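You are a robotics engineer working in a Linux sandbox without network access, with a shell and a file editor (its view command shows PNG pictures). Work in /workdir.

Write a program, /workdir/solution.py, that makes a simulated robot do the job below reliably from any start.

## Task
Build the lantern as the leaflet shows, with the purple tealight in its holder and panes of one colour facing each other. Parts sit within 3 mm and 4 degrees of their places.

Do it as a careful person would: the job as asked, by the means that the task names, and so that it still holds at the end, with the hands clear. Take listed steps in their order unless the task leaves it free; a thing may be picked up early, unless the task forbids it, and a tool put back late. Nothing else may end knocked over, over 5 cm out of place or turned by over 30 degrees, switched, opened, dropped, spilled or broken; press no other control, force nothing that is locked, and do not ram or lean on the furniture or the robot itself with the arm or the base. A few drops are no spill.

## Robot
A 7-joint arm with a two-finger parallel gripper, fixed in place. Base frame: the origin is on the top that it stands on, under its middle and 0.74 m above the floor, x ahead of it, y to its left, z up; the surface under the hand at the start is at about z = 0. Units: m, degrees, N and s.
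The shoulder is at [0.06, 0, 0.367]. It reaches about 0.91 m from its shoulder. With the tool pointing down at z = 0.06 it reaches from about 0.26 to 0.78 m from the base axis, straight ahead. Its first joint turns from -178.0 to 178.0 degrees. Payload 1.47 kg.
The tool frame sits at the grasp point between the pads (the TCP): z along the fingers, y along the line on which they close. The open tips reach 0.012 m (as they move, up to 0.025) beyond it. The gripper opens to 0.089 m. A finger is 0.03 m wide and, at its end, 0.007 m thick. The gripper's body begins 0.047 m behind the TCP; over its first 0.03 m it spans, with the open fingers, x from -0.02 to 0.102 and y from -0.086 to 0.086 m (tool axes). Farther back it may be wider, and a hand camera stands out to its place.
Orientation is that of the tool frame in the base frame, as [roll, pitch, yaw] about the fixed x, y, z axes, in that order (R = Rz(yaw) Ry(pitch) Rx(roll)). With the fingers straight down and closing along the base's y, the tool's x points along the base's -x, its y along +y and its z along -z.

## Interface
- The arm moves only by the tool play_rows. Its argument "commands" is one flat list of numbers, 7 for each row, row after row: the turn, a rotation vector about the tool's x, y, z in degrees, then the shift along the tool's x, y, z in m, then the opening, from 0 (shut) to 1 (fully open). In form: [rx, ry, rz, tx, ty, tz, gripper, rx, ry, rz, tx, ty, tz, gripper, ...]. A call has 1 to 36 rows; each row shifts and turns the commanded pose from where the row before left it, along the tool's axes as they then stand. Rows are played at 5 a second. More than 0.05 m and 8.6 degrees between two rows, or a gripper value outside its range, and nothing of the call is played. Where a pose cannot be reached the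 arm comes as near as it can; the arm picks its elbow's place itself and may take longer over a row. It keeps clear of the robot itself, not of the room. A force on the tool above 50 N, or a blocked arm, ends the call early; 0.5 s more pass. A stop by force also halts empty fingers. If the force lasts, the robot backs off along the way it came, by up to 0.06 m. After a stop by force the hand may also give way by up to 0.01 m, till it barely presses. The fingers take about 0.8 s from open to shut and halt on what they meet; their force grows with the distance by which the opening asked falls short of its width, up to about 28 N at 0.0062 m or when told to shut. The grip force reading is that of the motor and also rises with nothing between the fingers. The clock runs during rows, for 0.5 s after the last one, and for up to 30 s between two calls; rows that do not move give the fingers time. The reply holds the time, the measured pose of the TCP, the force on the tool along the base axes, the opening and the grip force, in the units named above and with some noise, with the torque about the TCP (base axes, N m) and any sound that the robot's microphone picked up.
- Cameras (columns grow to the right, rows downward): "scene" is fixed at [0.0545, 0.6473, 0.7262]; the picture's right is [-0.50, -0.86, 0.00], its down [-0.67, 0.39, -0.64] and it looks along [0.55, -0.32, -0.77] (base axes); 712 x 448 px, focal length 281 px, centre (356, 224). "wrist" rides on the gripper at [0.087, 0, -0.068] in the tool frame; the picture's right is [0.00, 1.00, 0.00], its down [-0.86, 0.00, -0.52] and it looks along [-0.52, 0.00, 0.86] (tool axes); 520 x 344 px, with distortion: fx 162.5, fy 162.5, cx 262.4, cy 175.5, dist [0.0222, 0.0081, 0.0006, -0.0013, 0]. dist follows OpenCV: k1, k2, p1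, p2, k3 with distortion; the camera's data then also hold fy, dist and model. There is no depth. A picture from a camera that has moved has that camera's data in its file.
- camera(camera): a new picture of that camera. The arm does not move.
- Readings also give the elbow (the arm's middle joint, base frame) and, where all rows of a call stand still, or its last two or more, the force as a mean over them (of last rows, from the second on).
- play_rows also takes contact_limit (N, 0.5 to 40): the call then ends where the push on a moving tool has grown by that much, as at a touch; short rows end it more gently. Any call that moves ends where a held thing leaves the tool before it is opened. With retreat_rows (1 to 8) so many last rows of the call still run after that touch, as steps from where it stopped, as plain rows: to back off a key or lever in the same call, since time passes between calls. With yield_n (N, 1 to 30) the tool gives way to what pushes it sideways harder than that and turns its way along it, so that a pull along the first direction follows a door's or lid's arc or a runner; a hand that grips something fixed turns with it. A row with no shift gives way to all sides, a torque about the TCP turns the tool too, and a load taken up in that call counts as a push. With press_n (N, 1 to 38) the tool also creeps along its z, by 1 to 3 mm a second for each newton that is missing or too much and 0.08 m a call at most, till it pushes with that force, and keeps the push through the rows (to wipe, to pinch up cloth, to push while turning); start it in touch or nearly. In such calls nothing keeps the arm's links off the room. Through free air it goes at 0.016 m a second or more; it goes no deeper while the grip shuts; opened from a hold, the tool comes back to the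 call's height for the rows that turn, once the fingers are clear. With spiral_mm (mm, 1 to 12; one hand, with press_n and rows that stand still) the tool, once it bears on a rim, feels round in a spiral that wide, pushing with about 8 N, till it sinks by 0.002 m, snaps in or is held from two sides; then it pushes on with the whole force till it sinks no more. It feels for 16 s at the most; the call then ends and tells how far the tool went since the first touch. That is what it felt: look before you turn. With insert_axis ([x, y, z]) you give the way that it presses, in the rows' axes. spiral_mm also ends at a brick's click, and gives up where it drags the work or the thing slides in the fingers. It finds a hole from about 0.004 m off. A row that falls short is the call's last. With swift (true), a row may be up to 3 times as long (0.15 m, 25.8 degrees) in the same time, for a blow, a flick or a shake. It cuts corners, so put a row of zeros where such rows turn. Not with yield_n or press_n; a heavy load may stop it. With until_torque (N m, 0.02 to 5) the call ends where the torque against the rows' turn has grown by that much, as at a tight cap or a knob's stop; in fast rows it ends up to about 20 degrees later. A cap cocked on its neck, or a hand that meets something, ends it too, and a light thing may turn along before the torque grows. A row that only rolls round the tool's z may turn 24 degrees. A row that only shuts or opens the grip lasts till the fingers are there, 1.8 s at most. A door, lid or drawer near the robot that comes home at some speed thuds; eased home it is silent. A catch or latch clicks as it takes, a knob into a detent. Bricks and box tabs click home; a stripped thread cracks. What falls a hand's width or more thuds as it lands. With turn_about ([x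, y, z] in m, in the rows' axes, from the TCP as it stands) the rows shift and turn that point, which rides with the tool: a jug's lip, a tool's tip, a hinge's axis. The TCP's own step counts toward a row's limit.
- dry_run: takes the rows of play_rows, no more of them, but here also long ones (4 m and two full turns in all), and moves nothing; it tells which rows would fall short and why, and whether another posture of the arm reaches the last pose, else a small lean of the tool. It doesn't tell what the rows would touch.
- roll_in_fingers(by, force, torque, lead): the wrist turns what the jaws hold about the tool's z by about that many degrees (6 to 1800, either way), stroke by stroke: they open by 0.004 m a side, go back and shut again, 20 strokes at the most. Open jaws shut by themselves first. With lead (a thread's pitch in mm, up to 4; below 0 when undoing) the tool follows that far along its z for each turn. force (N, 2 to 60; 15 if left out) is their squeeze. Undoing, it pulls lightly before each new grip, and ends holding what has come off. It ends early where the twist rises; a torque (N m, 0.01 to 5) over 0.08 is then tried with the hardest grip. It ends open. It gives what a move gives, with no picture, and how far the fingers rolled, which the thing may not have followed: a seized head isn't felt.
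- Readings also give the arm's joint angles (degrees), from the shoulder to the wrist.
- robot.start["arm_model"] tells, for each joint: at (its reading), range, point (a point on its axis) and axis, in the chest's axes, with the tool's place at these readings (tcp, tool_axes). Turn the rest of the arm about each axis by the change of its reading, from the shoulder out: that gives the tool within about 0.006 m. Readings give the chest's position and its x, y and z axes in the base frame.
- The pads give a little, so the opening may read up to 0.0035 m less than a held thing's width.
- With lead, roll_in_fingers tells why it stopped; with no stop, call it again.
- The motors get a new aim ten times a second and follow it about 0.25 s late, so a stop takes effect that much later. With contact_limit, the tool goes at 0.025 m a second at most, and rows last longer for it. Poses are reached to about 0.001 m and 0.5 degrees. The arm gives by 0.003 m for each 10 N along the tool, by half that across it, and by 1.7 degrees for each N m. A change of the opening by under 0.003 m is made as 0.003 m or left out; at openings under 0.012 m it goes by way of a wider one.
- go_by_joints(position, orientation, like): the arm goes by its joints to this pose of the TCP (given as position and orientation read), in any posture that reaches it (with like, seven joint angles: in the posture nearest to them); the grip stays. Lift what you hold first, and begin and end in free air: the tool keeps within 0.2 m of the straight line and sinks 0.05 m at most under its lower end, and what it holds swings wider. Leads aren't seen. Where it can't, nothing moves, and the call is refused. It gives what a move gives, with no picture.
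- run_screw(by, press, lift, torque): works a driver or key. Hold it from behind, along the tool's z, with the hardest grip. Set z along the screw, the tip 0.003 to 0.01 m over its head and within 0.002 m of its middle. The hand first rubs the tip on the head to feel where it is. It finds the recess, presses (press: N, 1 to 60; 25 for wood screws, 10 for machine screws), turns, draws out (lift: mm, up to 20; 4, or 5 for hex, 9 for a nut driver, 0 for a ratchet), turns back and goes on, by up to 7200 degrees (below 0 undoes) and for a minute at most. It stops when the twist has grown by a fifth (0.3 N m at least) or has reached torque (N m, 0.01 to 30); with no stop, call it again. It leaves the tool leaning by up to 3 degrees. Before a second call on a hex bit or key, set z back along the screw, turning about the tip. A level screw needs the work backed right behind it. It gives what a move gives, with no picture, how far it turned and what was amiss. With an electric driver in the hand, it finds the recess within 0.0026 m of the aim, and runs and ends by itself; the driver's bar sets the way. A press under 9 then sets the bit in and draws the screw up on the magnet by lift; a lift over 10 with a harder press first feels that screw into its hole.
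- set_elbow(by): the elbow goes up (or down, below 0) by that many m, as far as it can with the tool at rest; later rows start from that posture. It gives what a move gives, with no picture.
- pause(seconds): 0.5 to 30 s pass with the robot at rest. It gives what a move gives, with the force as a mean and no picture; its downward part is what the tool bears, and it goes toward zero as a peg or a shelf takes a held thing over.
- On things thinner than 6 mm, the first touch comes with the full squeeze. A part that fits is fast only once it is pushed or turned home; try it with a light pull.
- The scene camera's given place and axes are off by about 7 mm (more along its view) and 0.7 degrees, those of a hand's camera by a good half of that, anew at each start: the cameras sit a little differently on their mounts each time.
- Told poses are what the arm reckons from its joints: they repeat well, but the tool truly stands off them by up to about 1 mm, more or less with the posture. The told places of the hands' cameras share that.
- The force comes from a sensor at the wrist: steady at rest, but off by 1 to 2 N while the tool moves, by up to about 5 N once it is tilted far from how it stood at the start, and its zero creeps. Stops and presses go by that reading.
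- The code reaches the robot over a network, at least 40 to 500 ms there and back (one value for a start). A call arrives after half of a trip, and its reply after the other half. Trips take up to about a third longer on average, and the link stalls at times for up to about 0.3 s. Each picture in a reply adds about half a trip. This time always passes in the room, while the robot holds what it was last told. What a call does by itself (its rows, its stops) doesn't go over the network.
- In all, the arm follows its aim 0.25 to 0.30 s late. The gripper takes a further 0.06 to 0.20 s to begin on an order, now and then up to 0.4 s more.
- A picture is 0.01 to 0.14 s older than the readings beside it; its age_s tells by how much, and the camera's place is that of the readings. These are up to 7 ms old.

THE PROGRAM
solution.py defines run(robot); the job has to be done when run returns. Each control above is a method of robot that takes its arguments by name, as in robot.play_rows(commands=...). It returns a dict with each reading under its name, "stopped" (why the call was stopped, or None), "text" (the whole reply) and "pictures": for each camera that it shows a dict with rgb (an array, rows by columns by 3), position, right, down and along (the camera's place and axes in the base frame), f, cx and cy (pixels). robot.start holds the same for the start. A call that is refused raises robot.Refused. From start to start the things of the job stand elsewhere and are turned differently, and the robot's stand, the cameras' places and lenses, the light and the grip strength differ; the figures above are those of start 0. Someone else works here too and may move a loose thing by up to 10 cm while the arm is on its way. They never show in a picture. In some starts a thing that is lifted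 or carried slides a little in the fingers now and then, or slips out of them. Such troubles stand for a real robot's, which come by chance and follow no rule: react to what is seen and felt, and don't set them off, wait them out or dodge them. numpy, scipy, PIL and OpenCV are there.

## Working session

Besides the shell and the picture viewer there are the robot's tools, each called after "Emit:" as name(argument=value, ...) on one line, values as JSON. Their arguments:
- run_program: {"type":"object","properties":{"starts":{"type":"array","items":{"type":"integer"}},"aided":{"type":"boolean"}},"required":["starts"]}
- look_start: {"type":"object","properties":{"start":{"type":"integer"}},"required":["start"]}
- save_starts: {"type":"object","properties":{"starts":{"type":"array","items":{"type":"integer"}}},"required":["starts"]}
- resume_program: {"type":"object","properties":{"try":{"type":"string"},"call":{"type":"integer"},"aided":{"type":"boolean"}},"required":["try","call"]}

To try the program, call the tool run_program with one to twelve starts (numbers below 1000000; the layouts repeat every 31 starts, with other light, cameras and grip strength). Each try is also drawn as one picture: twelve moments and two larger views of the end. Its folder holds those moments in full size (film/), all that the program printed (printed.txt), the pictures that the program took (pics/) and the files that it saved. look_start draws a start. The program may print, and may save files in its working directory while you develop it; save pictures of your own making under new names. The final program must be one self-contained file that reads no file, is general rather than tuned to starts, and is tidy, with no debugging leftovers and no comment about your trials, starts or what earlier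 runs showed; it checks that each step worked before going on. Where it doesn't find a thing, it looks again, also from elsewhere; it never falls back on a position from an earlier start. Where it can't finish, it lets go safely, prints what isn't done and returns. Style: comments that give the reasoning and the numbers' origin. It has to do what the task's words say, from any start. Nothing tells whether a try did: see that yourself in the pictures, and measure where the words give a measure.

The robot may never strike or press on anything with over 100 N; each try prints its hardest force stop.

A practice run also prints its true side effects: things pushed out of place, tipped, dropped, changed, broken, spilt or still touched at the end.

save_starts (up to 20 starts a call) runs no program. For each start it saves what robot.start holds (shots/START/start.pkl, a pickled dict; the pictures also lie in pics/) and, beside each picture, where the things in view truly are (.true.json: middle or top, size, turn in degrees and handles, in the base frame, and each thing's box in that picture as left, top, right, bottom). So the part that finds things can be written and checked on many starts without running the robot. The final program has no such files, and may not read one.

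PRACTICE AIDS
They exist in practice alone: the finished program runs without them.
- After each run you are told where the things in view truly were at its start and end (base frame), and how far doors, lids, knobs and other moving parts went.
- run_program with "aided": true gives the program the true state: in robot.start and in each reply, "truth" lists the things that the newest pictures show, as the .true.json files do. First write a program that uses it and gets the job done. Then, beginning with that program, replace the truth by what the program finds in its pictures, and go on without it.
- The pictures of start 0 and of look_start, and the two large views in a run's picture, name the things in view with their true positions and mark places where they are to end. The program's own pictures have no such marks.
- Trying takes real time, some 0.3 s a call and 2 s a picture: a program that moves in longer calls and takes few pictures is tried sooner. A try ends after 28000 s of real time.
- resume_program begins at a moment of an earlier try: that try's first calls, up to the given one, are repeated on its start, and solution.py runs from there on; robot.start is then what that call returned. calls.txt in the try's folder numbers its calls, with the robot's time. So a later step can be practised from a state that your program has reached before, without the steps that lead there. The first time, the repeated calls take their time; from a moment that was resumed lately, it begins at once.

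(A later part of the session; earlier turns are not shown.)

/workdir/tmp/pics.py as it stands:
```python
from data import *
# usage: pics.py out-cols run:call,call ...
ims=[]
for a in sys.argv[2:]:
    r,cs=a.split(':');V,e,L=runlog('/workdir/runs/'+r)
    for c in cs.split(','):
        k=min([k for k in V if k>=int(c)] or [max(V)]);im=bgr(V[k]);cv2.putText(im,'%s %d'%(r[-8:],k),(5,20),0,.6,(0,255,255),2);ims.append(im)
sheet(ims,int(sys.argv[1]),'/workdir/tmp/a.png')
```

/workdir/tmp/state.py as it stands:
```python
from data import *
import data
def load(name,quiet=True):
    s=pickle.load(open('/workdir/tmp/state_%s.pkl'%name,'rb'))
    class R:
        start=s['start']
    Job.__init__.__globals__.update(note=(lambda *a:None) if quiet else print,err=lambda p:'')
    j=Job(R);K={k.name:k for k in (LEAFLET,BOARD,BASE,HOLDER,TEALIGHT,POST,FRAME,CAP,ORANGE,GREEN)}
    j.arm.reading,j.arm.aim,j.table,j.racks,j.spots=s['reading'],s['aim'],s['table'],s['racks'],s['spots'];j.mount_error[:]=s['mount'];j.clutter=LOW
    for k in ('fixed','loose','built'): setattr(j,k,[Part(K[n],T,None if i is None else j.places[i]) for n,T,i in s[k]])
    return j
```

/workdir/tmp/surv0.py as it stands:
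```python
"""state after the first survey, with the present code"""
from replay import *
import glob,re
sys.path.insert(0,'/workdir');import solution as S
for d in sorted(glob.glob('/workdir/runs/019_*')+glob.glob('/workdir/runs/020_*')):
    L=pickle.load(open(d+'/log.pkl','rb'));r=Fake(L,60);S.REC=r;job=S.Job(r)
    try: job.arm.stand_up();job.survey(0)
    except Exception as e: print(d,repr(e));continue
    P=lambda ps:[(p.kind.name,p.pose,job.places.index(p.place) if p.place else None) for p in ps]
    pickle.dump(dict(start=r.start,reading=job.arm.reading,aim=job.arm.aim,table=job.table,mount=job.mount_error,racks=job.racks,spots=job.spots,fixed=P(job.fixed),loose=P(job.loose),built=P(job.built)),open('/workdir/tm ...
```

```bash
cd /workdir; for s in 34 39; do echo "== $s"; grep 'DROPPED\|SETBACK' runs/021_start$s/notes.txt | cut -c1-110; tail -4 runs/021_start$s/calls.txt; done; for s in 31 37; do echo "== $s"; grep 'DROPPED\|SETBACK\|measured post\| pick ' runs/021_start$s/notes.txt | cut -c1-110; done
```

```text
== 34
58 DROPPED at 0.64 [458.3 63.5 193.6]
58 SETBACK the arm stopped on its way (dropped on purpose)
214 DROPPED at 0.28 [595.5 34.1 271.0]
214 SETBACK the arm stopped on its way (dropped on purpose)
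321 DROPPED at 0.22 [621.4 70.0 360.2]
321 SETBACK the arm stopped on its way (dropped on purpose)
323 SETBACK there is no room to look over the table
323 SETBACK there is no room to look over the table
323 SETBACK there is no room to look over the table
323 SETBACK there is no room to look over the table
320 518.3 s play_rows
321 519.9 s play_rows
322 521.5 s play_rows
323 522.7 s play_rows
== 39
57 DROPPED at 0.15 [238.3 448.2 161.3]
57 SETBACK the arm stopped on its way (dropped on purpose)
203 DROPPED at 0.00 [386.7 459.6 264.9]
203 SETBACK the arm stopped on its way (dropped on purpose)
315 DROPPED at 0.56 [362.0 338.5 368.1]
315 SETBACK the arm stopped on its way (dropped on purpose)
317 SETBACK there is no room to look over the table
317 SETBACK there is no room to look over the table
317 SETBACK there is no room to look over the table
317 SETBACK there is no room to look over the table
314 563.4 s play_rows
315 564.9 s play_rows
316 566.4 s play_rows
317 567.8 s play_rows
== 31
42 pick holder tool lean 14.80 in part 30.00 at target 30.01 drop 0.00
89 pick tealight tool lean 0.00 in part 0.00 at target 0.02 drop 0.00
129 measured post 0.87 <0 0 -1 L0/0 y-0.6> 3
129 pick post tool lean 0.29 in part 0.00 at target 0.03 drop 0.00
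146 DROPPED at 0.85 [572.3 -13.2 266.7]
146 SETBACK the arm stopped on its way (dropped on purpose)
185 measured post 0.75 <1 -1 -2 L91/90> 2
187 SETBACK there is no way to bring the post to its place
221 measured post 0.93 <0 0 -1 L0/0 y-178.9> 3
221 pick post tool lean 0.18 in part 0.00 at target 0.03 drop 0.00
268 measured post 0.80 <1 -1 0 L91/90> 2
277 SETBACK there is no way to bring the post to its place
312 measured post 0.77 <0 0 1 L92/90> 2
321 SETBACK there is no way to bring the post to its place
360 measured post 0.92 <1 0 -1 L0/0 y-1.8> 3
360 pick post tool lean 0.23 in part 0.00 at target 0.04 drop 0.00
378 SETBACK the arm stopped on its way (the held thing left the tool; the commanded pose is now the measured o
406 measured post 0.62 <4 0 0 L90/92> 1
415 SETBACK a post's grooves could not be made out
449 measured post 0.94 <1 -1 0 L0/0 y-179.9> 3
449 pick post tool lean 10.19 in part 10.00 at target 10.04 drop 0.00
496 measured post 0.84 <-2 -6 -6 L90/90> 2
503 SETBACK there is no way to bring the post to its place
538 measured post 0.81 <-3 -6 -7 L91/90> 2
545 SETBACK there is no way to bring the post to its place
575 measured post 0.59 <4 4 5 L90/92> 1
585 SETBACK a post's grooves could not be made out
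614 measured post 0.62 <10 -3 -6 L88/92> 1
623 SETBACK a post's grooves could not be made out
654 measured post 0.80 <0 0 1 L89/90> 2
661 SETBACK there is no way to bring the post to its place
== 37
44 pick holder tool lean 7.58 in part 10.00 at target 10.00 drop 0.00
97 pick tealight tool lean 0.00 in part 0.00 at target 0.01 drop 0.00
114 DROPPED at 0.76 [399.9 74.9 203.4]
114 SETBACK the arm stopped on its way (dropped on purpose)
156 pick tealight tool lean 0.85 in part 0.00 at target 0.01 drop 0.00
215 measured post 0.85 <0 0 0 L0/0 y90.0> 3
215 pick post tool lean 0.27 in part 0.00 at target 0.01 drop 0.00
239 DROPPED at 0.04 [556.6 81.3 267.3]
239 SETBACK the arm stopped on its way (dropped on purpose)
281 measured post 0.83 <0 0 -1 L0/0 y-179.6> 3
281 pick post tool lean 0.30 in part 0.00 at target 0.00 drop 0.00
341 measured post 0.80 <-2 0 -6 L89/90> 3
341 SETBACK there is no way to bring the post to its place
376 measured post 0.81 <-2 0 -7 L91/90> 3
376 SETBACK there is no way to bring the post to its place
408 measured post 0.86 <1 -1 -1 L0/0 y-92.7> 3
408 pick post tool lean 0.33 in part 0.00 at target 0.01 drop 0.00
455 measured post 0.81 <-1 0 -7 L91/90> 3
455 SETBACK there is no way to bring the post to its place
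490 measured post 0.81 <-1 0 -6 L89/90> 3
490 SETBACK there is no way to bring the post to its place
522 measured post 0.88 <1 -1 0 L0/0 y-1.7> 3
522 pick post tool lean 0.33 in part 0.00 at target 0.01 drop 0.00
573 measured post 0.83 <0 0 2 L89/90> 3
573 SETBACK there is no way to bring the post to its place
605 measured post 0.75 <-4 1 -3 L90/90> 3
605 SETBACK there is no way to bring the post to its place
636 measured post 0.74 <-4 1 -3 L89/90> 3
636 SETBACK there is no way to bring the post to its place
669 measured post 0.83 <0 0 2 L89/90> 3
669 SETBACK there is no way to bring the post to its place
701 measured post 0.77 <-4 1 -3 L90/90> 3
701 SETBACK there is no way to bring the post to its place
```

```bash
cd /workdir; grep -v 'grooves\|found\|usual\|lantern moved\|drawn' runs/021_start33/notes.txt | awk '/DROPPED/{f=1} f' | cut -c1-130 | head -75
```

```text
201 DROPPED at 0.92 [233.2 -298.0 343.8]
201 SETBACK the arm stopped on its way (dropped on purpose)
230   sits post 0.26 [4.9 -0.9 129.9] <-22 15 -16 L2/0 y-178.5>
230   sits post 0.86 [-0.2 -0.3 130.0] <-1 0 0 L0/0 y-179.4>
240 measured post 0.80 <0 0 -7 L1/0 y-1.7> 3
240   plans 30 0.19
240 pick post tool lean 0.61 in part 0.00 at target 0.00 drop 0.00
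245   expect [0.8 -0.3 -1.1] 0.67
255   gripped 16.00 [0.1 -0.3 0.2] [0.0 -0.0 0.4] [0.0 0.0 0.1 0.1 -0.3 -0.1]
291   try 0 0 height 0.99 [0.0 0.3 0.5]
320   sits post 0.35 [0.7 -0.9 130.0] <-20 14 -16 L1/0 y179.4>
320   sits post 0.73 [0.4 -0.5 130.0] <0 0 0 L0/0 y-179.7>
329 measured post 0.87 <0 0 -1 L0/0 y-0.3> 3
329   plans 26 0.97
329 pick post tool lean 0.15 in part 0.00 at target 0.01 drop 0.00
334   expect [-0.7 0.2 -1.1] 0.97
340   gripped 16.00 [0.0 -0.1 -0.0] [0.1 0.1 0.0] [-0.2 0.0 -0.2 0.0 -0.3 -0.1]
357   try 0 0 height -0.16 [-1.0 0.2 0.3]
368   sits post 0.93 [0.7 -1.5 130.0] <0 0 0 L1/0 y-179.5>
368   sits post 0.79 [0.2 0.3 130.0] <0 0 0 L0/0 y-179.5>
368   sits post 0.93 [0.7 -1.5 130.0] <0 0 0 L1/0 y-179.5>
376 measured post 0.80 <0 -1 0 L0/0 y178.4> 3
376   plans 21 0.20
376 pick post tool lean 0.44 in part 0.00 at target 0.01 drop 0.00
381   expect [-0.7 0.7 0.8] 0.76
389   gripped 16.00 [-0.2 -0.1 -0.0] [-0.3 0.0 0.0] [0.1 -0.1 -0.1 0.2 -0.1 0.0]
409   try 0 0 height 0.10 [-0.7 0.1 -0.2]
438   sits post 0.33 [-5.3 -0.6 129.9] <-19 14 -16 L3/0 y179.5>
438   sits post 0.84 [0.1 0.0 130.0] <0 1 0 L0/0 y-179.5>
438   sits post 0.94 [0.6 -0.6 130.0] <-1 1 0 L0/0 y-179.4>
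446 measured post 0.74 <-1 0 0 L0/0 y-1.0> 3
446   plans 21 0.21
446 pick post tool lean 0.50 in part 0.00 at target 0.01 drop 0.00
451   expect [1.6 -0.6 -1.1] 0.58
461   gripped 16.00 [0.2 0.7 0.2] [-0.0 -0.1 -0.1] [0.2 0.1 0.0 0.2 0.1 0.0]
495   try 0 0 height 0.01 [-0.8 0.2 -0.3]
523   sits post 0.33 [-0.4 -1.0 130.0] <-20 15 -16 L1/0 y179.5>
523   sits post 0.85 [0.3 0.1 130.0] <0 1 0 L0/0 y-179.4>
523   sits post 0.93 [1.1 -0.5 130.0] <-1 1 0 L1/0 y-179.6>
533 measured post 0.95 <0 0 0 L0/0 y88.8> 3
533   plans 21 0.80
533 pick post tool lean 0.06 in part 0.00 at target 0.01 drop 0.00
538   expect [0.0 -0.2 -0.9] 0.92
542   gripped 16.00 [-0.1 -0.2 0.2] [0.2 0.2 0.0] [0.0 -0.2 0.2 0.0 -0.1 0.0]
562   try 0 0 height 0.27 [-0.5 0.2 0.0]
573   sits post 0.89 [-0.2 -0.0 130.0] <0 1 0 L0/0 y179.3>
573   sits post 0.80 [-0.0 -0.1 130.0] <0 1 0 L0/0 y-179.6>
573   sits post 0.93 [0.4 -0.5 130.0] <-1 1 0 L0/0 y-179.6>
573   sits post 0.89 [-0.2 -0.0 130.0] <0 1 0 L0/0 y179.3>
583 measured post 0.74 <0 0 -1 L0/0 y-0.7> 3
583   plans 21 0.20
583 pick post tool lean 0.45 in part 0.00 at target 0.01 drop 0.00
588   expect [1.0 -0.5 0.1] 0.58
598   gripped 16.00 [1.1 -0.3 0.9] [-0.1 0.1 0.2] [0.1 -0.1 0.4 0.2 0.1 -0.1]
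619   try 0 0 height 0.80 [-0.8 0.9 0.8]
648   sits post 0.36 [0.1 0.0 130.0] <-19 16 -16 L0/0 y-179.6>
648   sits post 0.64 [0.4 -0.6 130.0] <0 1 0 L0/0 y-179.7>
648   sits post 0.76 [0.5 -0.1 130.0] <-1 1 0 L0/0 y-179.6>
648   sits post 0.94 [0.0 -0.1 130.0] <0 0 0 L0/0 y179.4>
656 measured post 0.78 <0 1 -1 L0/0 y-90.6> 3
656   plans 21 0.20
656 pick post tool lean 0.39 in part 0.00 at target 0.01 drop 0.00
661   expect [0.8 -0.1 0.0] 0.60
666   gripped 16.00 [0.3 -0.1 0.1] [-0.3 -0.1 -0.1] [0.0 0.0 0.3 0.6 -0.2 0.0]
695   try 0 0 height -0.20 [-1.0 1.0 0.3]
724   sits post 0.36 [-5.9 0.3 129.9] <-18 13 -16 L3/0 y179.4>
724   sits post 0.80 [0.0 0.2 130.0] <0 1 0 L0/0 y-179.6>
724   sits post 0.95 [0.5 -0.3 130.0] <-1 1 0 L0/0 y-179.6>
724   sits post 0.90 [-0.3 0.1 130.0] <0 0 0 L0/0 y179.3>
732 measured post 0.81 <0 0 0 L0/0 y88.6> 3
732   plans 21 0.20
732 pick post tool lean 0.41 in part 0.00 at target 0.02 drop 0.00
737   expect [1.1 -0.4 -1.3] 0.66
745   gripped 16.00 [-0.1 -0.3 0.1] [0.0 0.2 -0.1] [0.1 0.1 0.1 0.0 0.0 0.0]
781   try 0 0 height -0.10 [-0.7 0.7 0.1]
```

```bash
cd /workdir/tmp; sed -i 's/spots=job.spots,/spots=job.spots,heaps=getattr(job,"heaps",[]),/' replay.py surv0.py; sed -i 's/j.clutter=LOW/j.clutter=LOW;j.heaps=s.get("heaps",[])/' state.py; export OMP_NUM_THREADS=1; (python replay.py 021_start37 573 >/dev/null; python replay.py 021_start37 341 >/dev/null) & (python replay.py 021_start31 654 > /dev/null) & python pics.py 3 021_start37:335,338,341 021_start31:652,654,575; wait
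```

```text
(no output)
```

View /workdir/tmp/a.png

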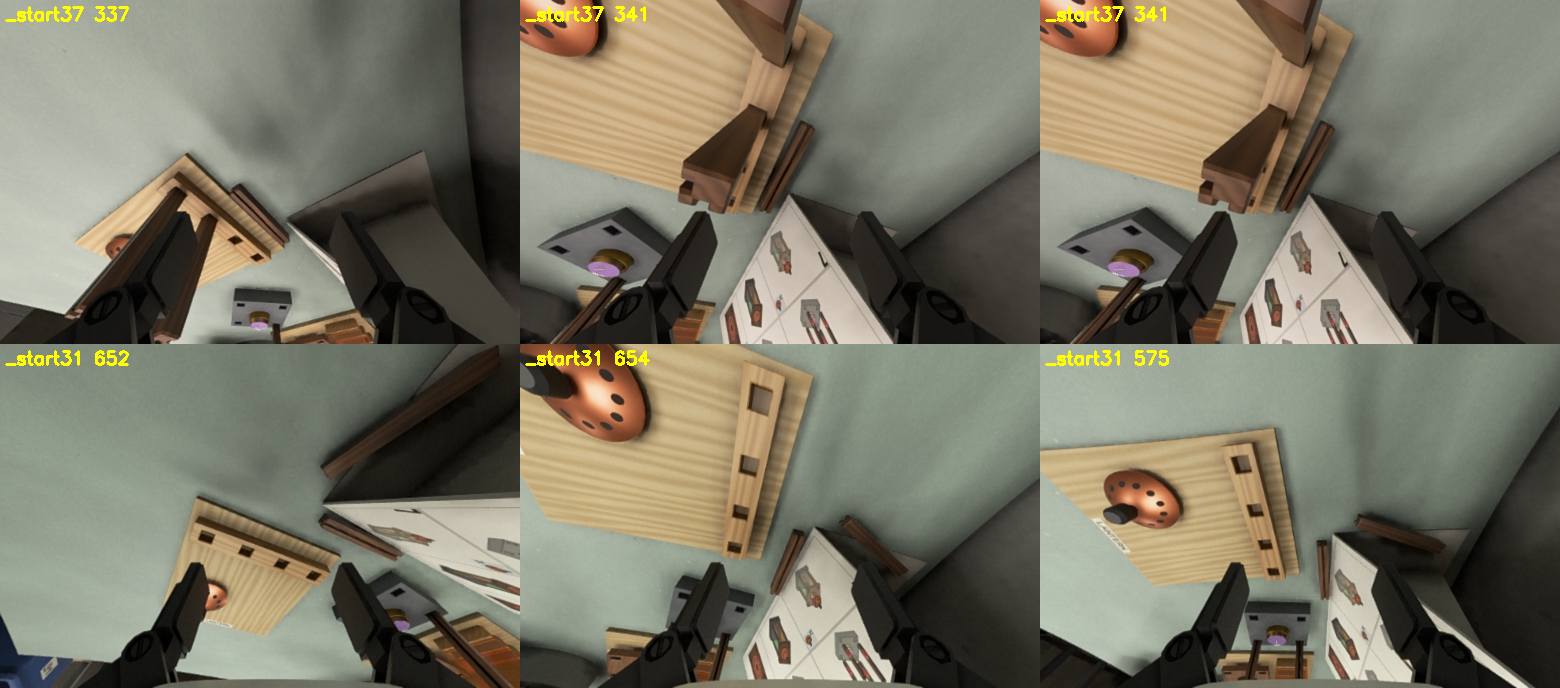

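```bash
cd /workdir; wc -l src/*.py; cat src/10_geometry.py src/20_arm.py
```

```text
  146 src/10_geometry.py
  200 src/20_arm.py
  193 src/30_view.py
  317 src/40_parts.py
  190 src/50_find.py
  208 src/60_cell.py
  251 src/65_lookout.py
   98 src/70_plan.py
  294 src/80_job.py
 1897 total
import copy
import itertools
from collections import namedtuple
from operator import itemgetter

import cv2
import numpy as np
from scipy import ndimage
from scipy.spatial.transform import Rotation

MM = 0.001
by_cost = itemgetter(0)     # options are tuples that begin with their cost
by_share = itemgetter(1)    # a fit is a pose and the share of its edges that were found


class Trouble(Exception):
    """A step did not work; the message says what was seen or felt."""


# --------------------------------------------------------------------------
# Poses (4 x 4 matrices, metres and degrees) and boxes
# --------------------------------------------------------------------------

def shift(x=0.0, y=0.0, z=0.0):
    T = np.eye(4)
    T[:3, 3] = x, y, z
    return T


def turn(x=0.0, y=0.0, z=0.0):
    """The turn given by a rotation vector in degrees."""
    T = np.eye(4)
    T[:3, :3] = cv2.Rodrigues(np.radians(np.array([x, y, z], float)))[0]
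    return T


def nudge(v):
    """A shift v[:3] and a turn v[3:] as one pose."""
    return shift(*v[:3]) @ turn(*v[3:6])


def inverse(T):
    return np.linalg.inv(T)


def apply(T, points):
    return np.asarray(points) @ T[:3, :3].T + T[:3, 3]


def rotvec(T):
    return Rotation.from_matrix(T[:3, :3]).as_rotvec(degrees=True)


def wrap(angle, period=360.0):
    return (angle + period / 2) % period - period / 2


def unit(angle):
    return np.array([np.cos(np.radians(angle)), np.sin(np.radians(angle)), 0.0])


def bearing(v):
    return np.degrees(np.arctan2(v[1], v[0]))


def lean(T):
    """The angle between a pose's z axis and the vertical."""
    return np.degrees(np.arccos(np.clip(T[2, 2], -1, 1)))


def distance(A, B):
    return np.linalg.norm(A[:3, 3] - B[:3, 3])


def between(A, B, share):
    """The pose that lies this share of the way from A to B."""
    step = shift(*(share * (B - A)[:3, 3]))
    return step @ A @ turn(*(share * rotvec(inverse(A) @ B)))


def steps(A, B, step):
    """Poses from A to B, at most `step` and 6 degrees apart; the last one is B."""
    angle = np.linalg.norm(rotvec(inverse(A) @ B))
    count = int(max(distance(A, B) / step, angle / 6)) + 1
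    return [between(A, B, (i + 1) / count) for i in range(count)]


def lattice(x, y, z):
    return np.stack(np.meshgrid(x, y, z, indexing="ij"), -1).reshape(-1, 3)


def hand_down(heading, pitch=0.0):
    """Fingers down with the camera toward `heading`; pitch swings them toward the camera."""
    return turn(z=heading) @ turn(x=180) @ turn(y=pitch)


def box(x, y, z):
    """A box from its spans, as the matrix that maps the cube [-1, 1] onto it."""
    spans = np.array([x, y, z], float)
    return shift(*spans.mean(1)) @ np.diag([*np.ptp(spans, axis=1) / 2, 1.0])


def disc(radius, z):
    """Four boxes that together make the octagon round a disc."""
    side = radius * np.tan(np.pi / 8)
    return [turn(z=a) @ box((-radius, radius), (-side, side), z) for a in (0, 45, 90, 135)]


def clearance(boxes_a, boxes_b):
    """The least gap between two sets of boxes (separating axes; below 0 they overlap)."""
    A, B = np.asarray(boxes_a).reshape(-1, 4, 4), np.asarray(boxes_b).reshape(-1, 4, 4)
    apart = B[None, :, :3, 3] - A[:, None, :3, 3]
    reach = np.abs(A[:, None, :3, :3]).sum(3) + np.abs(B[None, :, :3, :3]).sum(3)
    i, j = np.nonzero((np.abs(apart) - reach).max(2) < 0.03)
    if len(i) == 0:
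        return 0.03
    a, b = A[i, :3, :3].transpose(0, 2, 1), B[j, :3, :3].transpose(0, 2, 1)
    axes = np.concatenate([a, b, np.cross(a[:, :, None], b[:, None]).reshape(-1, 9, 3)], 1)
    axes = axes / (np.linalg.norm(axes, axis=2, keepdims=True) + 1e-15)
    width = np.abs(axes @ np.concatenate([a, b], 1).transpose(0, 2, 1)).sum(2)
    gaps = np.abs(axes @ apart[i, j][:, :, None])[..., 0] - width
    return min(0.03, np.where(width > 1e-6, gaps, -1).max(1).min())


def corners(boxes):
    return np.vstack([apply(b, lattice((-1, 1), (-1, 1), (-1, 1))) for b in boxes])


def outside(points, boxes):
    """How far each point is outside the nearest of the boxes (below 0 inside)."""
    return np.min([((np.abs(apply(inverse(b), points)) - 1) * np.linalg.norm(b[:3, :3], axis=0)).max(1)
                   for b in boxes], 0)


def hidden(eye, points, boxes):
    """Which of the points lie behind one of the boxes, seen from `eye`."""
    if len(boxes) == 0:
        return np.zeros(len(points), bool)
    M = np.linalg.inv(np.asarray(boxes))
    start = (M[:, :3, :3] @ eye + M[:, :3, 3])[:, None]
    ray = (points - eye) @ M[:, :3, :3].transpose(0, 2, 1) + 1e-12
    t0, t1 = (-1 - start) / ray, (1 - start) / ray
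    enter, leave = np.minimum(t0, t1).max(2), np.maximum(t0, t1).min(2)
    return ((enter < leave) & (enter > 0) & (enter < 0.985)).any(0)


# --------------------------------------------------------------------------
# The robot
# --------------------------------------------------------------------------

FULL_GAP, FINGER_WIDTH = 0.089, 0.03

# The plate that carries the arm and the scene camera's pole, measured in the scene pictures.
PEDESTAL = [box((-0.145, 0.14), (-0.142, 0.22), (0.062, 0.102)),
            box((-0.01, 0.13), (-0.07, 0.07), (0.1, 0.45)),
            box((-0.15, -0.07), (0.12, 0.2), (0.1, 0.9))]


def fingertip(gap):
    """How far the tips reach beyond the TCP: they swing on 55 mm links, from 12 to 25 mm."""
    sideways = 0.0355 - (FULL_GAP - gap) / 2
    return np.sqrt(0.055 ** 2 - sideways ** 2) - 0.030


def hand_boxes(gap):
    """The hand's outline in the tool frame, from its data sheet and from side views of it."""
    tip, inner = fingertip(gap), gap / 2
    knuckle = 0.088 - 0.4 * (FULL_GAP - gap)
    finger = [box((-0.0155, 0.0155), (inner, inner + 0.007), (tip - 0.015, tip)),
              box((-0.017, 0.017), (inner, inner + 0.015), (tip - 0.067, tip - 0.015)),
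              shift(0, inner + 0.015, tip - 0.044) @ turn(x=-35)           # the link flares out
              @ box((-0.018, 0.018), (0, 0.038), (-0.018, 0)),
              box((-0.018, 0.018), (inner, knuckle), (-0.095, tip - 0.065))]
    return np.array(finger + [turn(z=180) @ b for b in finger] + [
        box((-0.024, 0.024), (-0.053, 0.053), (-0.08, -0.047)),      # body, front
        box((-0.034, 0.034), (-0.053, 0.053), (-0.13, -0.08)),       # body, back
        box((-0.04, 0.04), (-0.055, 0.055), (-0.3, -0.13)),          # flange and wrist
        box((-0.056, -0.03), (-0.017, 0.017), (-0.135, -0.078)),     # block behind the body
        box((0.03, 0.108), (-0.025, 0.025), (-0.135, -0.052))])      # camera and its strut


class Kinematics:
    """Joint angles for a tool pose, so that a move is known to be possible before it starts."""

    def __init__(self, start):
        model = start["arm_model"]
        self.at = np.array(model["at"])
        self.points = np.array(model["point"]) + start["chest position"]
        self.axes = np.array(model["axis"])
        self.limits = np.array(model["range"])
        self.tool = shift(*(np.array(model["tcp"]) + start["chest position"]))
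        self.tool[:3, :3] = Rotation.from_matrix(np.transpose(model["tool_axes"])).as_matrix()
        self.shoulder = self.points[0]
        self.limits += 6.0, -6.0
        # The elbow is straight at 23 degrees, where the arm follows its rows badly; it has to
        # fold almost to its stop for things beside the pedestal.
        self.limits[3] = 44.0, self.limits[3, 1] + 4.0
        self.limits[1, 0] = -50.0       # farther back, the elbow nears the pole behind the arm

    def azimuth(self, point):
        return bearing(np.asarray(point) - self.shoulder)

    def forward(self, joints):
        """The tool's pose, a point on each joint's axis, and these axes."""
        turns = Rotation.from_rotvec(self.axes * np.radians(joints - self.at)[:, None]).as_matrix()
        R, p, points, axes = np.eye(3), np.zeros(3), [], []
        for point, axis, step in zip(self.points, self.axes, turns):
            points.append(R @ point + p)
            axes.append(R @ axis)
            R = R @ step
            p = points[-1] - R @ point
        T = shift(*p)
        T[:3, :3] = R
        return T @ self.tool, np.array(points), np.array(axes)

    def forearm(self, joints):
        """A box round the forearm and the wrist's motor, which lie along the fifth joint's axis."""
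        _, points, axes = self.forward(joints)
        T = shift(*points[5])
        T[:3, :3] = np.column_stack([axes[5], np.cross(axes[4], axes[5]), axes[4]])
        return T @ box((-0.06, 0.06), (-0.045, 0.045), (-0.25, 0.045))

    def solve(self, T, seed=None):
        """Joint angles with the elbow up that keep clear of their limits, or None."""
        if seed is None:
            azimuth = self.azimuth(T[:3, 3] - 0.25 * T[:3, 2])
            seed = [azimuth, 10, 0, 115, 0, 55, wrap(azimuth - bearing(T[:3, 1]) - 90)]
        joints = np.array(seed, float)
        upright = np.array([0, 0, 1, 0, 1, 0, 0])     # joints 3 and 5 swing the elbow sideways
        for n in range(40):
            now, points, axes = self.forward(joints)
            twist = cv2.Rodrigues(T[:3, :3] @ now[:3, :3].T)[0][:, 0]
            error = np.r_[T[:3, 3] - now[:3, 3], 0.3 * twist]
            if np.linalg.norm(error) < 3e-4:
                break
            J = np.vstack([np.cross(axes, now[:3, 3] - points).T, 0.3 * axes.T])
            pseudo = J.T @ np.linalg.inv(J @ J.T + 1e-4 * np.eye(6))
            wish = -0.5 * upright * np.radians(joints) * (n < 8)
            step = np.degrees(pseudo @ (error - J @ wish) + wish)
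            joints += step * min(1.0, 25 / (np.abs(step).max() + 1e-9))
        else:
            return None
        joints[6] = wrap(joints[6])
        inside = (joints > self.limits[:, 0]).all() and (joints < self.limits[:, 1]).all()
        return joints if inside and abs(joints[2]) < 70 and abs(joints[4]) < 100 else None


class Arm:
    """Moves to absolute poses, by way of the robot's relative rows."""

    def __init__(self, robot):
        self.robot = robot
        self.kinematics = Kinematics(robot.start)
        self.reading = robot.start
        self.aim = self.pose
        self.opening = 1.0

    @property
    def pose(self):
        T = shift(*self.reading["position"])
        T[:3, :3] = Rotation.from_euler("xyz", self.reading["orientation"], degrees=True).as_matrix()
        return T

    @property
    def gap(self):
        return self.reading["finger_gap"]

    @property
    def joints(self):
        return np.array(self.reading["joint angles"])

    @property
    def load(self):
        """The force and the torque on the tool."""
        return np.r_[self.reading["force"], self.reading["wrist_torque"]]

    def follow(self, poses, **options):
        """Plays one row for each pose. Returns why the robot stopped, or None."""
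        rows = []
        for before, after in zip([self.aim] + poses, poses):
            step = inverse(before) @ after
            rows.append([*rotvec(step), *step[:3, 3], self.opening])
        for first in range(0, len(rows), 36):
            commands = [float(v) for row in rows[first:first + 36] for v in row]
            self.reading = self.robot.play_rows(commands=commands, **options)
            self.aim = poses[min(first + 36, len(rows)) - 1]
            stopped = self.reading["stopped"]
            if not stopped and "out of reach" in self.reading["text"]:
                stopped = "out of reach"
            if stopped:
                self.aim = self.pose
                return stopped
        return None

    def line(self, T, step=0.02, **options):
        return self.follow(steps(self.aim, T, step), **options)

    def swing(self, T, first, last, hop_size):
        """Goes to T along the straight line between two sets of joint angles.

        It goes in hops so short that the robot has no other way than the one that was checked.
        Rows may have left the arm in another posture; then it takes the first one in place.
        """
        hops = int(np.max(np.abs(last - first) / (1, 1, 1, 1, 1, 1, 2.7)) / hop_size) + 1
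        for hop in range(int(np.abs(first - self.joints).max() < 20), hops + 1):
            like = first + (last - first) * hop / hops
            goal = T if hop == hops else self.kinematics.forward(like)[0]
            angles = Rotation.from_matrix(goal[:3, :3]).as_euler("xyz", degrees=True)
            try:
                self.reading = self.robot.go_by_joints(
                    position=goal[:3, 3].tolist(), orientation=angles.tolist(), like=like.tolist())
                stopped = self.reading["stopped"]
                self.aim = self.pose if stopped else goal
            except self.robot.Refused:      # by its joints it keeps farther off the pedestal
                note("refused", like)
                stopped = self.line(goal)
            if stopped:
                return stopped
        return None

    def stand_up(self):
        """Leaves the start posture, which may have the wrist at its stop and the elbow aside."""
        self.line(shift(z=0.35 - self.aim[2, 3]) @ self.aim)
        self.line(self.aim @ turn(z=-self.joints[6] / 2))
        if abs(self.joints[2]) > 15:
            self.reading = self.robot.set_elbow(by=0.3)
            self.aim = self.pose

    def settle(self, T, point=(0, 0, 0), tolerance=0.35 * MM):
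        """Nudges the tool until the readings put `point` of its frame over its place at T.

        The joints stick and then jump by about 0.5 mm, so only half of the error is taken out
        at a time.
        """
        for _ in range(8):
            error = apply(self.pose, point) - apply(T, point)
            if np.linalg.norm(error[:2]) < tolerance and abs(error[2]) < 2 * tolerance:
                break
            self.aim = between(T, self.pose, 0.5)
            self.line(T, step=0.004)

    def grip(self, gap):
        self.opening = float(np.clip(gap / FULL_GAP, 0, 1))
        return self.follow([self.aim] * 2)
```

```bash
cd /workdir; cat src/40_parts.py
```

```text
# --------------------------------------------------------------------------
# The kit. Sizes were measured in close-ups; each part's origin is the middle of its underside.
# --------------------------------------------------------------------------

DARK = (-1.0, -1.0, -1.0)
CORNER = 0.046          # the posts stand this far from the lantern's middle, both ways
QUARTERS = (0, 90, 180, 270)
ALL_ROUND = range(0, 360, 15)
SLIGHT = (0, 10, -10, 20, -20, 30, -30)
STEEP = (*SLIGHT, 40, 50, 60)       # the other way, the camera meets the table at 35 degrees

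# The tool's pose in a part's frame, what the jaws close on, their gap going in, and a cost.
Grip = namedtuple("Grip", "pose width opening cost")


def grips(places, width, pitches, spare=0.010, cost=0.0):
    """Grips with the jaws along y of each place, and the fingers' lowest corner level with it.

    The more the hand is pitched, the nearer that corner comes to the place, so that the pads
    cover the part as far down as they do with an upright hand.
    """
    found = []
    for place, pitch in itertools.product(places, pitches):
        corner = np.copysign(FINGER_WIDTH / 2, pitch)
        aside = corner * max(0.0, 1 - abs(pitch) / 45) ** 2
        pose = place @ shift(x=-aside) @ hand_down(0, pitch) @ shift(corner, 0, -fingertip(width))
        found.append(Grip(pose, width, min(FULL_GAP, width + 2 * spare), cost + abs(pitch) / 10))
    return found


def turned(angles, pose=np.eye(4)):
    return [turn(z=angle) @ pose for angle in angles]


def crosswise(faces, depth):
    """Places `depth` behind the middle plane of a lying part, for a hand that faces either way."""
    return [face @ way for face in faces for way in turned((0, 180), shift(z=-depth))]


def fitting(boxes, choices):
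    """The grips with which a part stays 3 mm clear of the hand's body and its inner links."""
    def palm(gap):
        return [*hand_boxes(gap)[8:], box((-0.018, 0.018), (-0.05, 0.05), (-0.06, fingertip(gap) - 0.048))]

    return [grip for grip in choices if clearance(boxes, grip.pose @ palm(grip.opening)) > 0.003]


def outline_edges(body, eye, spacing):
    rows = box_edges(body, eye, spacing)
    return rows[rows[:, 6:].any(1)]


class Kind:
    """What is known of one sort of thing.

    boxes     its outline, for finding it and for keeping clear of it
    material  its colour; `tone` is a mix of red, green and blue that is higher on it than round it
    tilts     the angles about its x at which it may lie; `yaws` and `levels` give the rest
    spread    how far a pose found by colour may be off, along and about its own axes
    alike     the turns about its z that leave it the same; `flip` does so end over end
    footing   the piece of rack that holds it while it stands, with its foot at the height `racked`
    play      how far it may sit off its place in the lantern, along and about its own axes
    entry     how far it goes into its seat from the first touch
    slack     how far short of its seat it may stop and yet be in, since it can slide in the fingers
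    push      the force in N at which lowering it ends
    lift      how far it is raised before it is carried off
    drops     the heights over its seat from which it may be let go
    stands    the tilts at which it may be set down to be gripped anew
    """
    lift, drops, stands = 0.035, (0.0,), (0,)
    count, tone, footing, flip, alike, push = 1, None, None, None, (0,), 4
    tilts, yaws, levels = (0,), (0,), (0, 0.01, 0.022)
    spread = (0.006, 0.006, 0.006, 10, 10, 6)
    racked, play = None, (0.0005, 0.0005, 0.0002, 0.3, 0.3, 0.3)

    @property
    def middle(self):
        return self.height / 2

    def tilted(self, x=0.0, y=0.0):
        """A turn about its middle."""
        return shift(z=self.middle) @ turn(x, y) @ shift(z=-self.middle)

    def resting(self, tilt, yaw=0.0):
        """Its pose with its middle over the origin and its lowest corner at z = 0."""
        T = turn(z=yaw) @ self.tilted(tilt)
        return shift(z=-corners(T @ np.array(self.boxes))[:, 2].min()) @ T


class Leaflet(Kind):
    """A card that faces its own -y and leans back on a stand."""
    name, height, material, tone = "leaflet", 0.265, "paper", (1.0, 0, 0)
    boxes = [shift(y=-0.07) @ turn(x=-28) @ box((-0.21, 0.21), (0, 0.006), (0, 0.3))]
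    footing = box((-0.21, 0.21), (-0.06, 0.125), (0, 0.012))
    yaws, levels, spread = range(-130, -49, 4), (0,), (0.02, 0.02, 0.0005, 0.1, 0.1, 6)

    def edges(self, eye):
        return outline_edges(self.boxes[0], eye, 0.015)


class Board(Kind):
    name, count, height, material, tone = "board", 2, 0.009, "pine", (1.0, 0, -1.0)
    boxes = [box((-0.11, 0.11), (-0.13, 0.13), (0, 0.009))]
    yaws, levels, spread = range(0, 180, 5), (0,), (0.02, 0.02, 0.0002, 0.05, 0.05, 5)

    def edges(self, eye):
        return outline_edges(self.boxes[0], eye, 0.012)


class Base(Kind):
    name, height, material, tone = "base", 0.026, "slate", DARK
    boxes = [box((-0.063, 0.063), (-0.063, 0.063), (0.004, 0.026))]     # it stands on 4 mm feet
    yaws, levels, spread = range(0, 90, 6), (0.004,), (0.01, 0.01, 0.0002, 0.05, 0.05, 5)

    def edges(self, eye):
        return box_edges(self.boxes[0], eye, 0.006)


class Lantern(Base):
    """The room that the whole lantern takes, to aim the camera at."""
    name, height = "lantern", 0.14
    boxes = [box((-0.063, 0.063), (-0.063, 0.063), (0, 0.14))]


class Disc(Kind):
    """A round part. Upside down, it is stood on its rim first, and turned on from there."""
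    alike, tilts, stands, yaws = ALL_ROUND, (0, 90), (0, 90), range(0, 180, 20)

    def __init__(self, diameter, tips):
        self.boxes = disc(diameter / 2, (0, self.height))
        upside_down = shift(z=self.height - 0.003) @ turn(x=180)
        self.grips = (grips(turned(ALL_ROUND, shift(z=tips)), diameter, STEEP)
                      + grips(turned(ALL_ROUND, upside_down), diameter, STEEP))


class Holder(Disc):
    name, height, material, tone = "holder", 0.014, "brass", (0.35, 0.35, -1.0)
    entry, slack = 0.004, 0.012     # too shallow a seat to be told by touch

    def edges(self, eye):
        rim = ring_edges(0.023, self.height, count=48)
        far_rim = rim[rim[:, 6:] @ eye < 0.023]
        return np.vstack([far_rim, ring_edges(0.023, 0, eye, 1, count=48),
                          ring_edges(0.0195, 0.006, eye, -1, outward=0)])


class Tealight(Disc):
    name, height, material, tone = "tealight", 0.015, "purple", (0.3, -1.0, 0.7)
    entry, slack = 0.008, 0.0055

    def edges(self, eye):
        return ring_edges(0.0185, self.height)


class Post(Kind):
    """Its grooves face its own -x and -y."""
    name, count, height, material, tone = "post", 4, 0.13, "walnut", DARK
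    entry, slack, push = 0.016, 0.008, 9    # it takes some force to slide down the socket's chamfer
    boxes = [box((-0.008, 0.008), (-0.008, 0.008), (0, 0.13))]
    footing = box((-0.016, 0.016), (-0.016, 0.016), (-0.01, 0.015))
    racked, play = 0.011, (0.0001, 0.0001, 0.0001, 1, 1, 0.3)
    flip, stands = shift(z=0.13) @ turn(*180 * unit(45)), (0, 90)
    tilts, yaws = (0, 30, 60, 90), range(0, 360, 8)
    grips = grips(turned(QUARTERS, shift(z=0.1)), 0.016, SLIGHT) + [
        grip for z, cost in ((0.105, 2), (0.12, 4), (0.085, 4), (0.065, 5))
        for grip in grips(crosswise(turned(QUARTERS, shift(z=z) @ turn(y=90)), 0.006), 0.016, STEEP, cost=cost)]
    grips = fitting(boxes, grips)

    def edges(self, eye):
        return outline_edges(self.boxes[0], eye, 0.003)


class Pane(Kind):
    """Taken by its faces, or by its long edges where it has fallen flat."""
    count, height, alike = 2, 0.105, (0, 180)
    entry, slack = 0.114, 0.024
    drops = 0.0, 0.035, 0.05, 0.065     # held by its edges, it has to slide the last of its way
    boxes = [box((-0.042, 0.042), (-0.0015, 0.0015), (0, 0.105))]
    footing = box((-0.047, 0.047), (-0.009, 0.009), (-0.01, 0.018))
    racked = 0.009
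    flip, stands = shift(z=0.105) @ turn(y=180), (90,)
    tilts, yaws = (0, 30, 60, 90), range(0, 360, 8)
    grips = grips(turned(alike, shift(z=0.08)), 0.003, SLIGHT) + [
        grip for z, cost in ((0.088, 7), (0.07, 8), (0.0525, 9)) for depth, more in ((0.007, 0), (0.0015, 2))
        for grip in grips(crosswise(turned((0, 180), shift(z=z) @ turn(x=90) @ turn(z=90)), depth),
                          0.084, STEEP, cost=cost + more)]
    grips = fitting(boxes, grips)

    def __init__(self, colour, tone):
        self.name, self.material, self.tone = colour + " pane", colour, tone

    def edges(self, eye):
        return outline_edges(self.boxes[0], eye, 0.004)


class Frame(Kind):
    """Wider than the jaws, so it is taken by a wall, with one finger in its round hole."""
    name, height, material, tone = "top frame", 0.011, "walnut", DARK
    entry, slack, push = 0.009, 0.005, 8
    lift = 0.022        # it may lie partly under the pedestal's plate
    slab = box((-0.062, 0.062), (-0.062, 0.062), (0, 0.011))
    boxes = turned(QUARTERS, box((-0.062, 0.062), (0.028, 0.062), (0, 0.011)))
    alike, yaws, levels = QUARTERS, range(0, 90, 6), (0, 0.012, 0.024, 0.135)
    # The finger has to be in the middle of the hole, or it wedges the frame askew. On its board
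    # the frame lies on 7 mm rails, so the tips can pass its underside.
    grips = [Grip(wall @ hand_down(heading, pitch) @ shift(z=depth - fingertip(0.038)), 0.038, 0.048, cost)
             for wall in turned(QUARTERS, shift(0, 0.043, 0.0055)) for heading in (0, 180)
             for pitch, depth, cost in ((0, 0.0075, 0), (0, 0.0035, 2), (10, 0.0065, 3), (-10, 0.0065, 3),
                                        (10, 0.002, 6), (-10, 0.002, 6), (20, 0.0045, 7), (-20, 0.0045, 7))]

    def edges(self, eye):
        return np.vstack([box_edges(self.slab, eye, 0.006), ring_edges(0.028, 0.011, outward=0)])


class Cap(Kind):
    name, height, material = "cap", 0.045, "copper"
    entry, slack, push = 0.007, 0.005, 8        # this push also presses the frame home
    boxes = disc(0.038, (0, 0.024)) + disc(0.009, (0.024, 0.045))
    alike, levels = ALL_ROUND, (0, 0.01, 0.022, 0.137)
    grips = grips(turned(ALL_ROUND, shift(z=0.029)), 0.02, STEEP)

    def edges(self, eye):
        rim, side = ring_edges(0.038, 0.0085), unit(bearing(eye) + 90)
        knob = [(*(0.01 * way + (0, 0, z)), 0, 0, 1, *way)
                for way in (side, -side) for z in np.linspace(0.031, 0.04, 4)]
        return np.vstack([rim[rim[:, 6:] @ unit(bearing(eye)) > -0.8],      # the knob hides the rest
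                          knob, ring_edges(0.0085, 0.0445, eye, -1, count=20)])


LEAFLET, BOARD, BASE, LANTERN = Leaflet(), Board(), Base(), Lantern()
# The fingertips stay 1 mm above the rim of the recess that each disc goes into.
HOLDER, TEALIGHT = Holder(0.046, tips=0.005), Tealight(0.038, tips=0.008)
POST, FRAME, CAP = Post(), Frame(), Cap()
ORANGE, GREEN = Pane("orange", (0.4, 0.0, -1.0)), Pane("green", (-1.0, 0.2, 0.0))


class Part:
    """One thing, where it was last seen, and its place in the lantern once it has been given one."""

    def __init__(self, kind, pose, place=None):
        self.kind, self.pose, self.place = kind, pose, place

    @property
    def boxes(self):
        return list(self.pose @ np.array(self.kind.boxes))

    @property
    def footing(self):
        standing = self.kind.footing is not None and lean(self.pose) < 6
        return [self.pose @ self.kind.footing] if standing else []

    @property
    def middle(self):
        return apply(self.pose, (0, 0, self.kind.middle))

    @property
    def poses(self):
        """Its pose, and the one end over end if that leaves it the same."""
        return [self.pose] if self.kind.flip is None else [self.pose, self.pose @ self.kind.flip]

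    def level(self):
        """Lays it exactly on the table or a board, if it is seen to lie there within 2.5 mm."""
        axis = np.argmax(np.abs(self.pose[2, :3]))
        tilt = np.degrees(np.cross(self.pose[:3, axis] * np.sign(self.pose[2, axis]), (0, 0, 1)))
        flat = shift(*self.middle) @ turn(*tilt) @ shift(*-self.middle)
        seen = corners(self.boxes)
        for height in (0, BOARD.height):
            step = shift(z=height - apply(flat, seen)[:, 2].min()) @ flat
            if np.abs(apply(step, seen) - seen).max() < 0.0025 and seen[:, 2].max() < 0.06:
                self.pose = step @ self.pose
                return
        self.pose = shift(z=max(0.0, -seen[:, 2].min() - MM)) @ self.pose


def leaflet_places():
    """Every part's place in the base's frame, in the leaflet's order."""
    sockets = turned(QUARTERS, shift(CORNER, CORNER, 0.010))
    sides = turned(QUARTERS, shift(0, CORNER, 0.026))
    steps = {HOLDER: [shift(z=0.022)], TEALIGHT: [shift(z=0.028)], POST: sockets, ORANGE: sides[::2],
             GREEN: sides[1::2], FRAME: [shift(z=0.131)], CAP: [shift(z=0.1355)]}
    return [Part(kind, pose) for kind, poses in steps.items() for pose in poses]


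def carried(kind, grip):
    """A held part's boxes in the tool's frame."""
    return inverse(grip.pose) @ np.array(kind.boxes)


def opaque(parts):
    """The boxes that hide what is behind them; panes are seen through."""
    return [b for part in parts if not isinstance(part.kind, (Pane, Board)) for b in part.boxes]


def face_grooves(pose, views, others):
    """Turns a post's pose by quarters so that its -x and -y are the faces with the dark stripe.

    Also returns how clear that is: the stripe's depth on the less clear pair of faces.
    """
    along = np.linspace(0.03, 0.115, 12)
    stripes = np.zeros((4, 2))
    for view, (face, angle) in itertools.product(views, enumerate(QUARTERS)):
        T = pose @ turn(z=angle)
        eye = apply(inverse(T), view.eye)
        square_on = eye[0] / np.hypot(*eye[:2])
        middle, left, right = (apply(T, lattice(0.008, y, along)) for y in (0, -0.005, 0.005))
        seen = view.sees(middle, others)
        if square_on > 0.4 and seen.any():
            middle, left, right = (view.colours(p[seen]).sum(1) for p in (middle, left, right))
            darker = np.median(1 - middle / np.minimum(left, right).clip(1))
            stripes[face] += np.array([darker, 1]) * seen.sum() * square_on ** 2
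    # One of two opposite faces has a groove; it reads 30 to 60 % darker, a plain face 0 %.
    grooved = (stripes[:, 0] - 0.12 * stripes[:, 1]) / (stripes[:, 1] + 2)
    score = [grooved[(k + 2) % 4] + grooved[(k + 3) % 4] - grooved[k] - grooved[(k + 1) % 4]
             for k in range(4)]
    return pose @ turn(z=90 * np.argmax(score)), np.abs(grooved[:2] - grooved[2:]).min()
```

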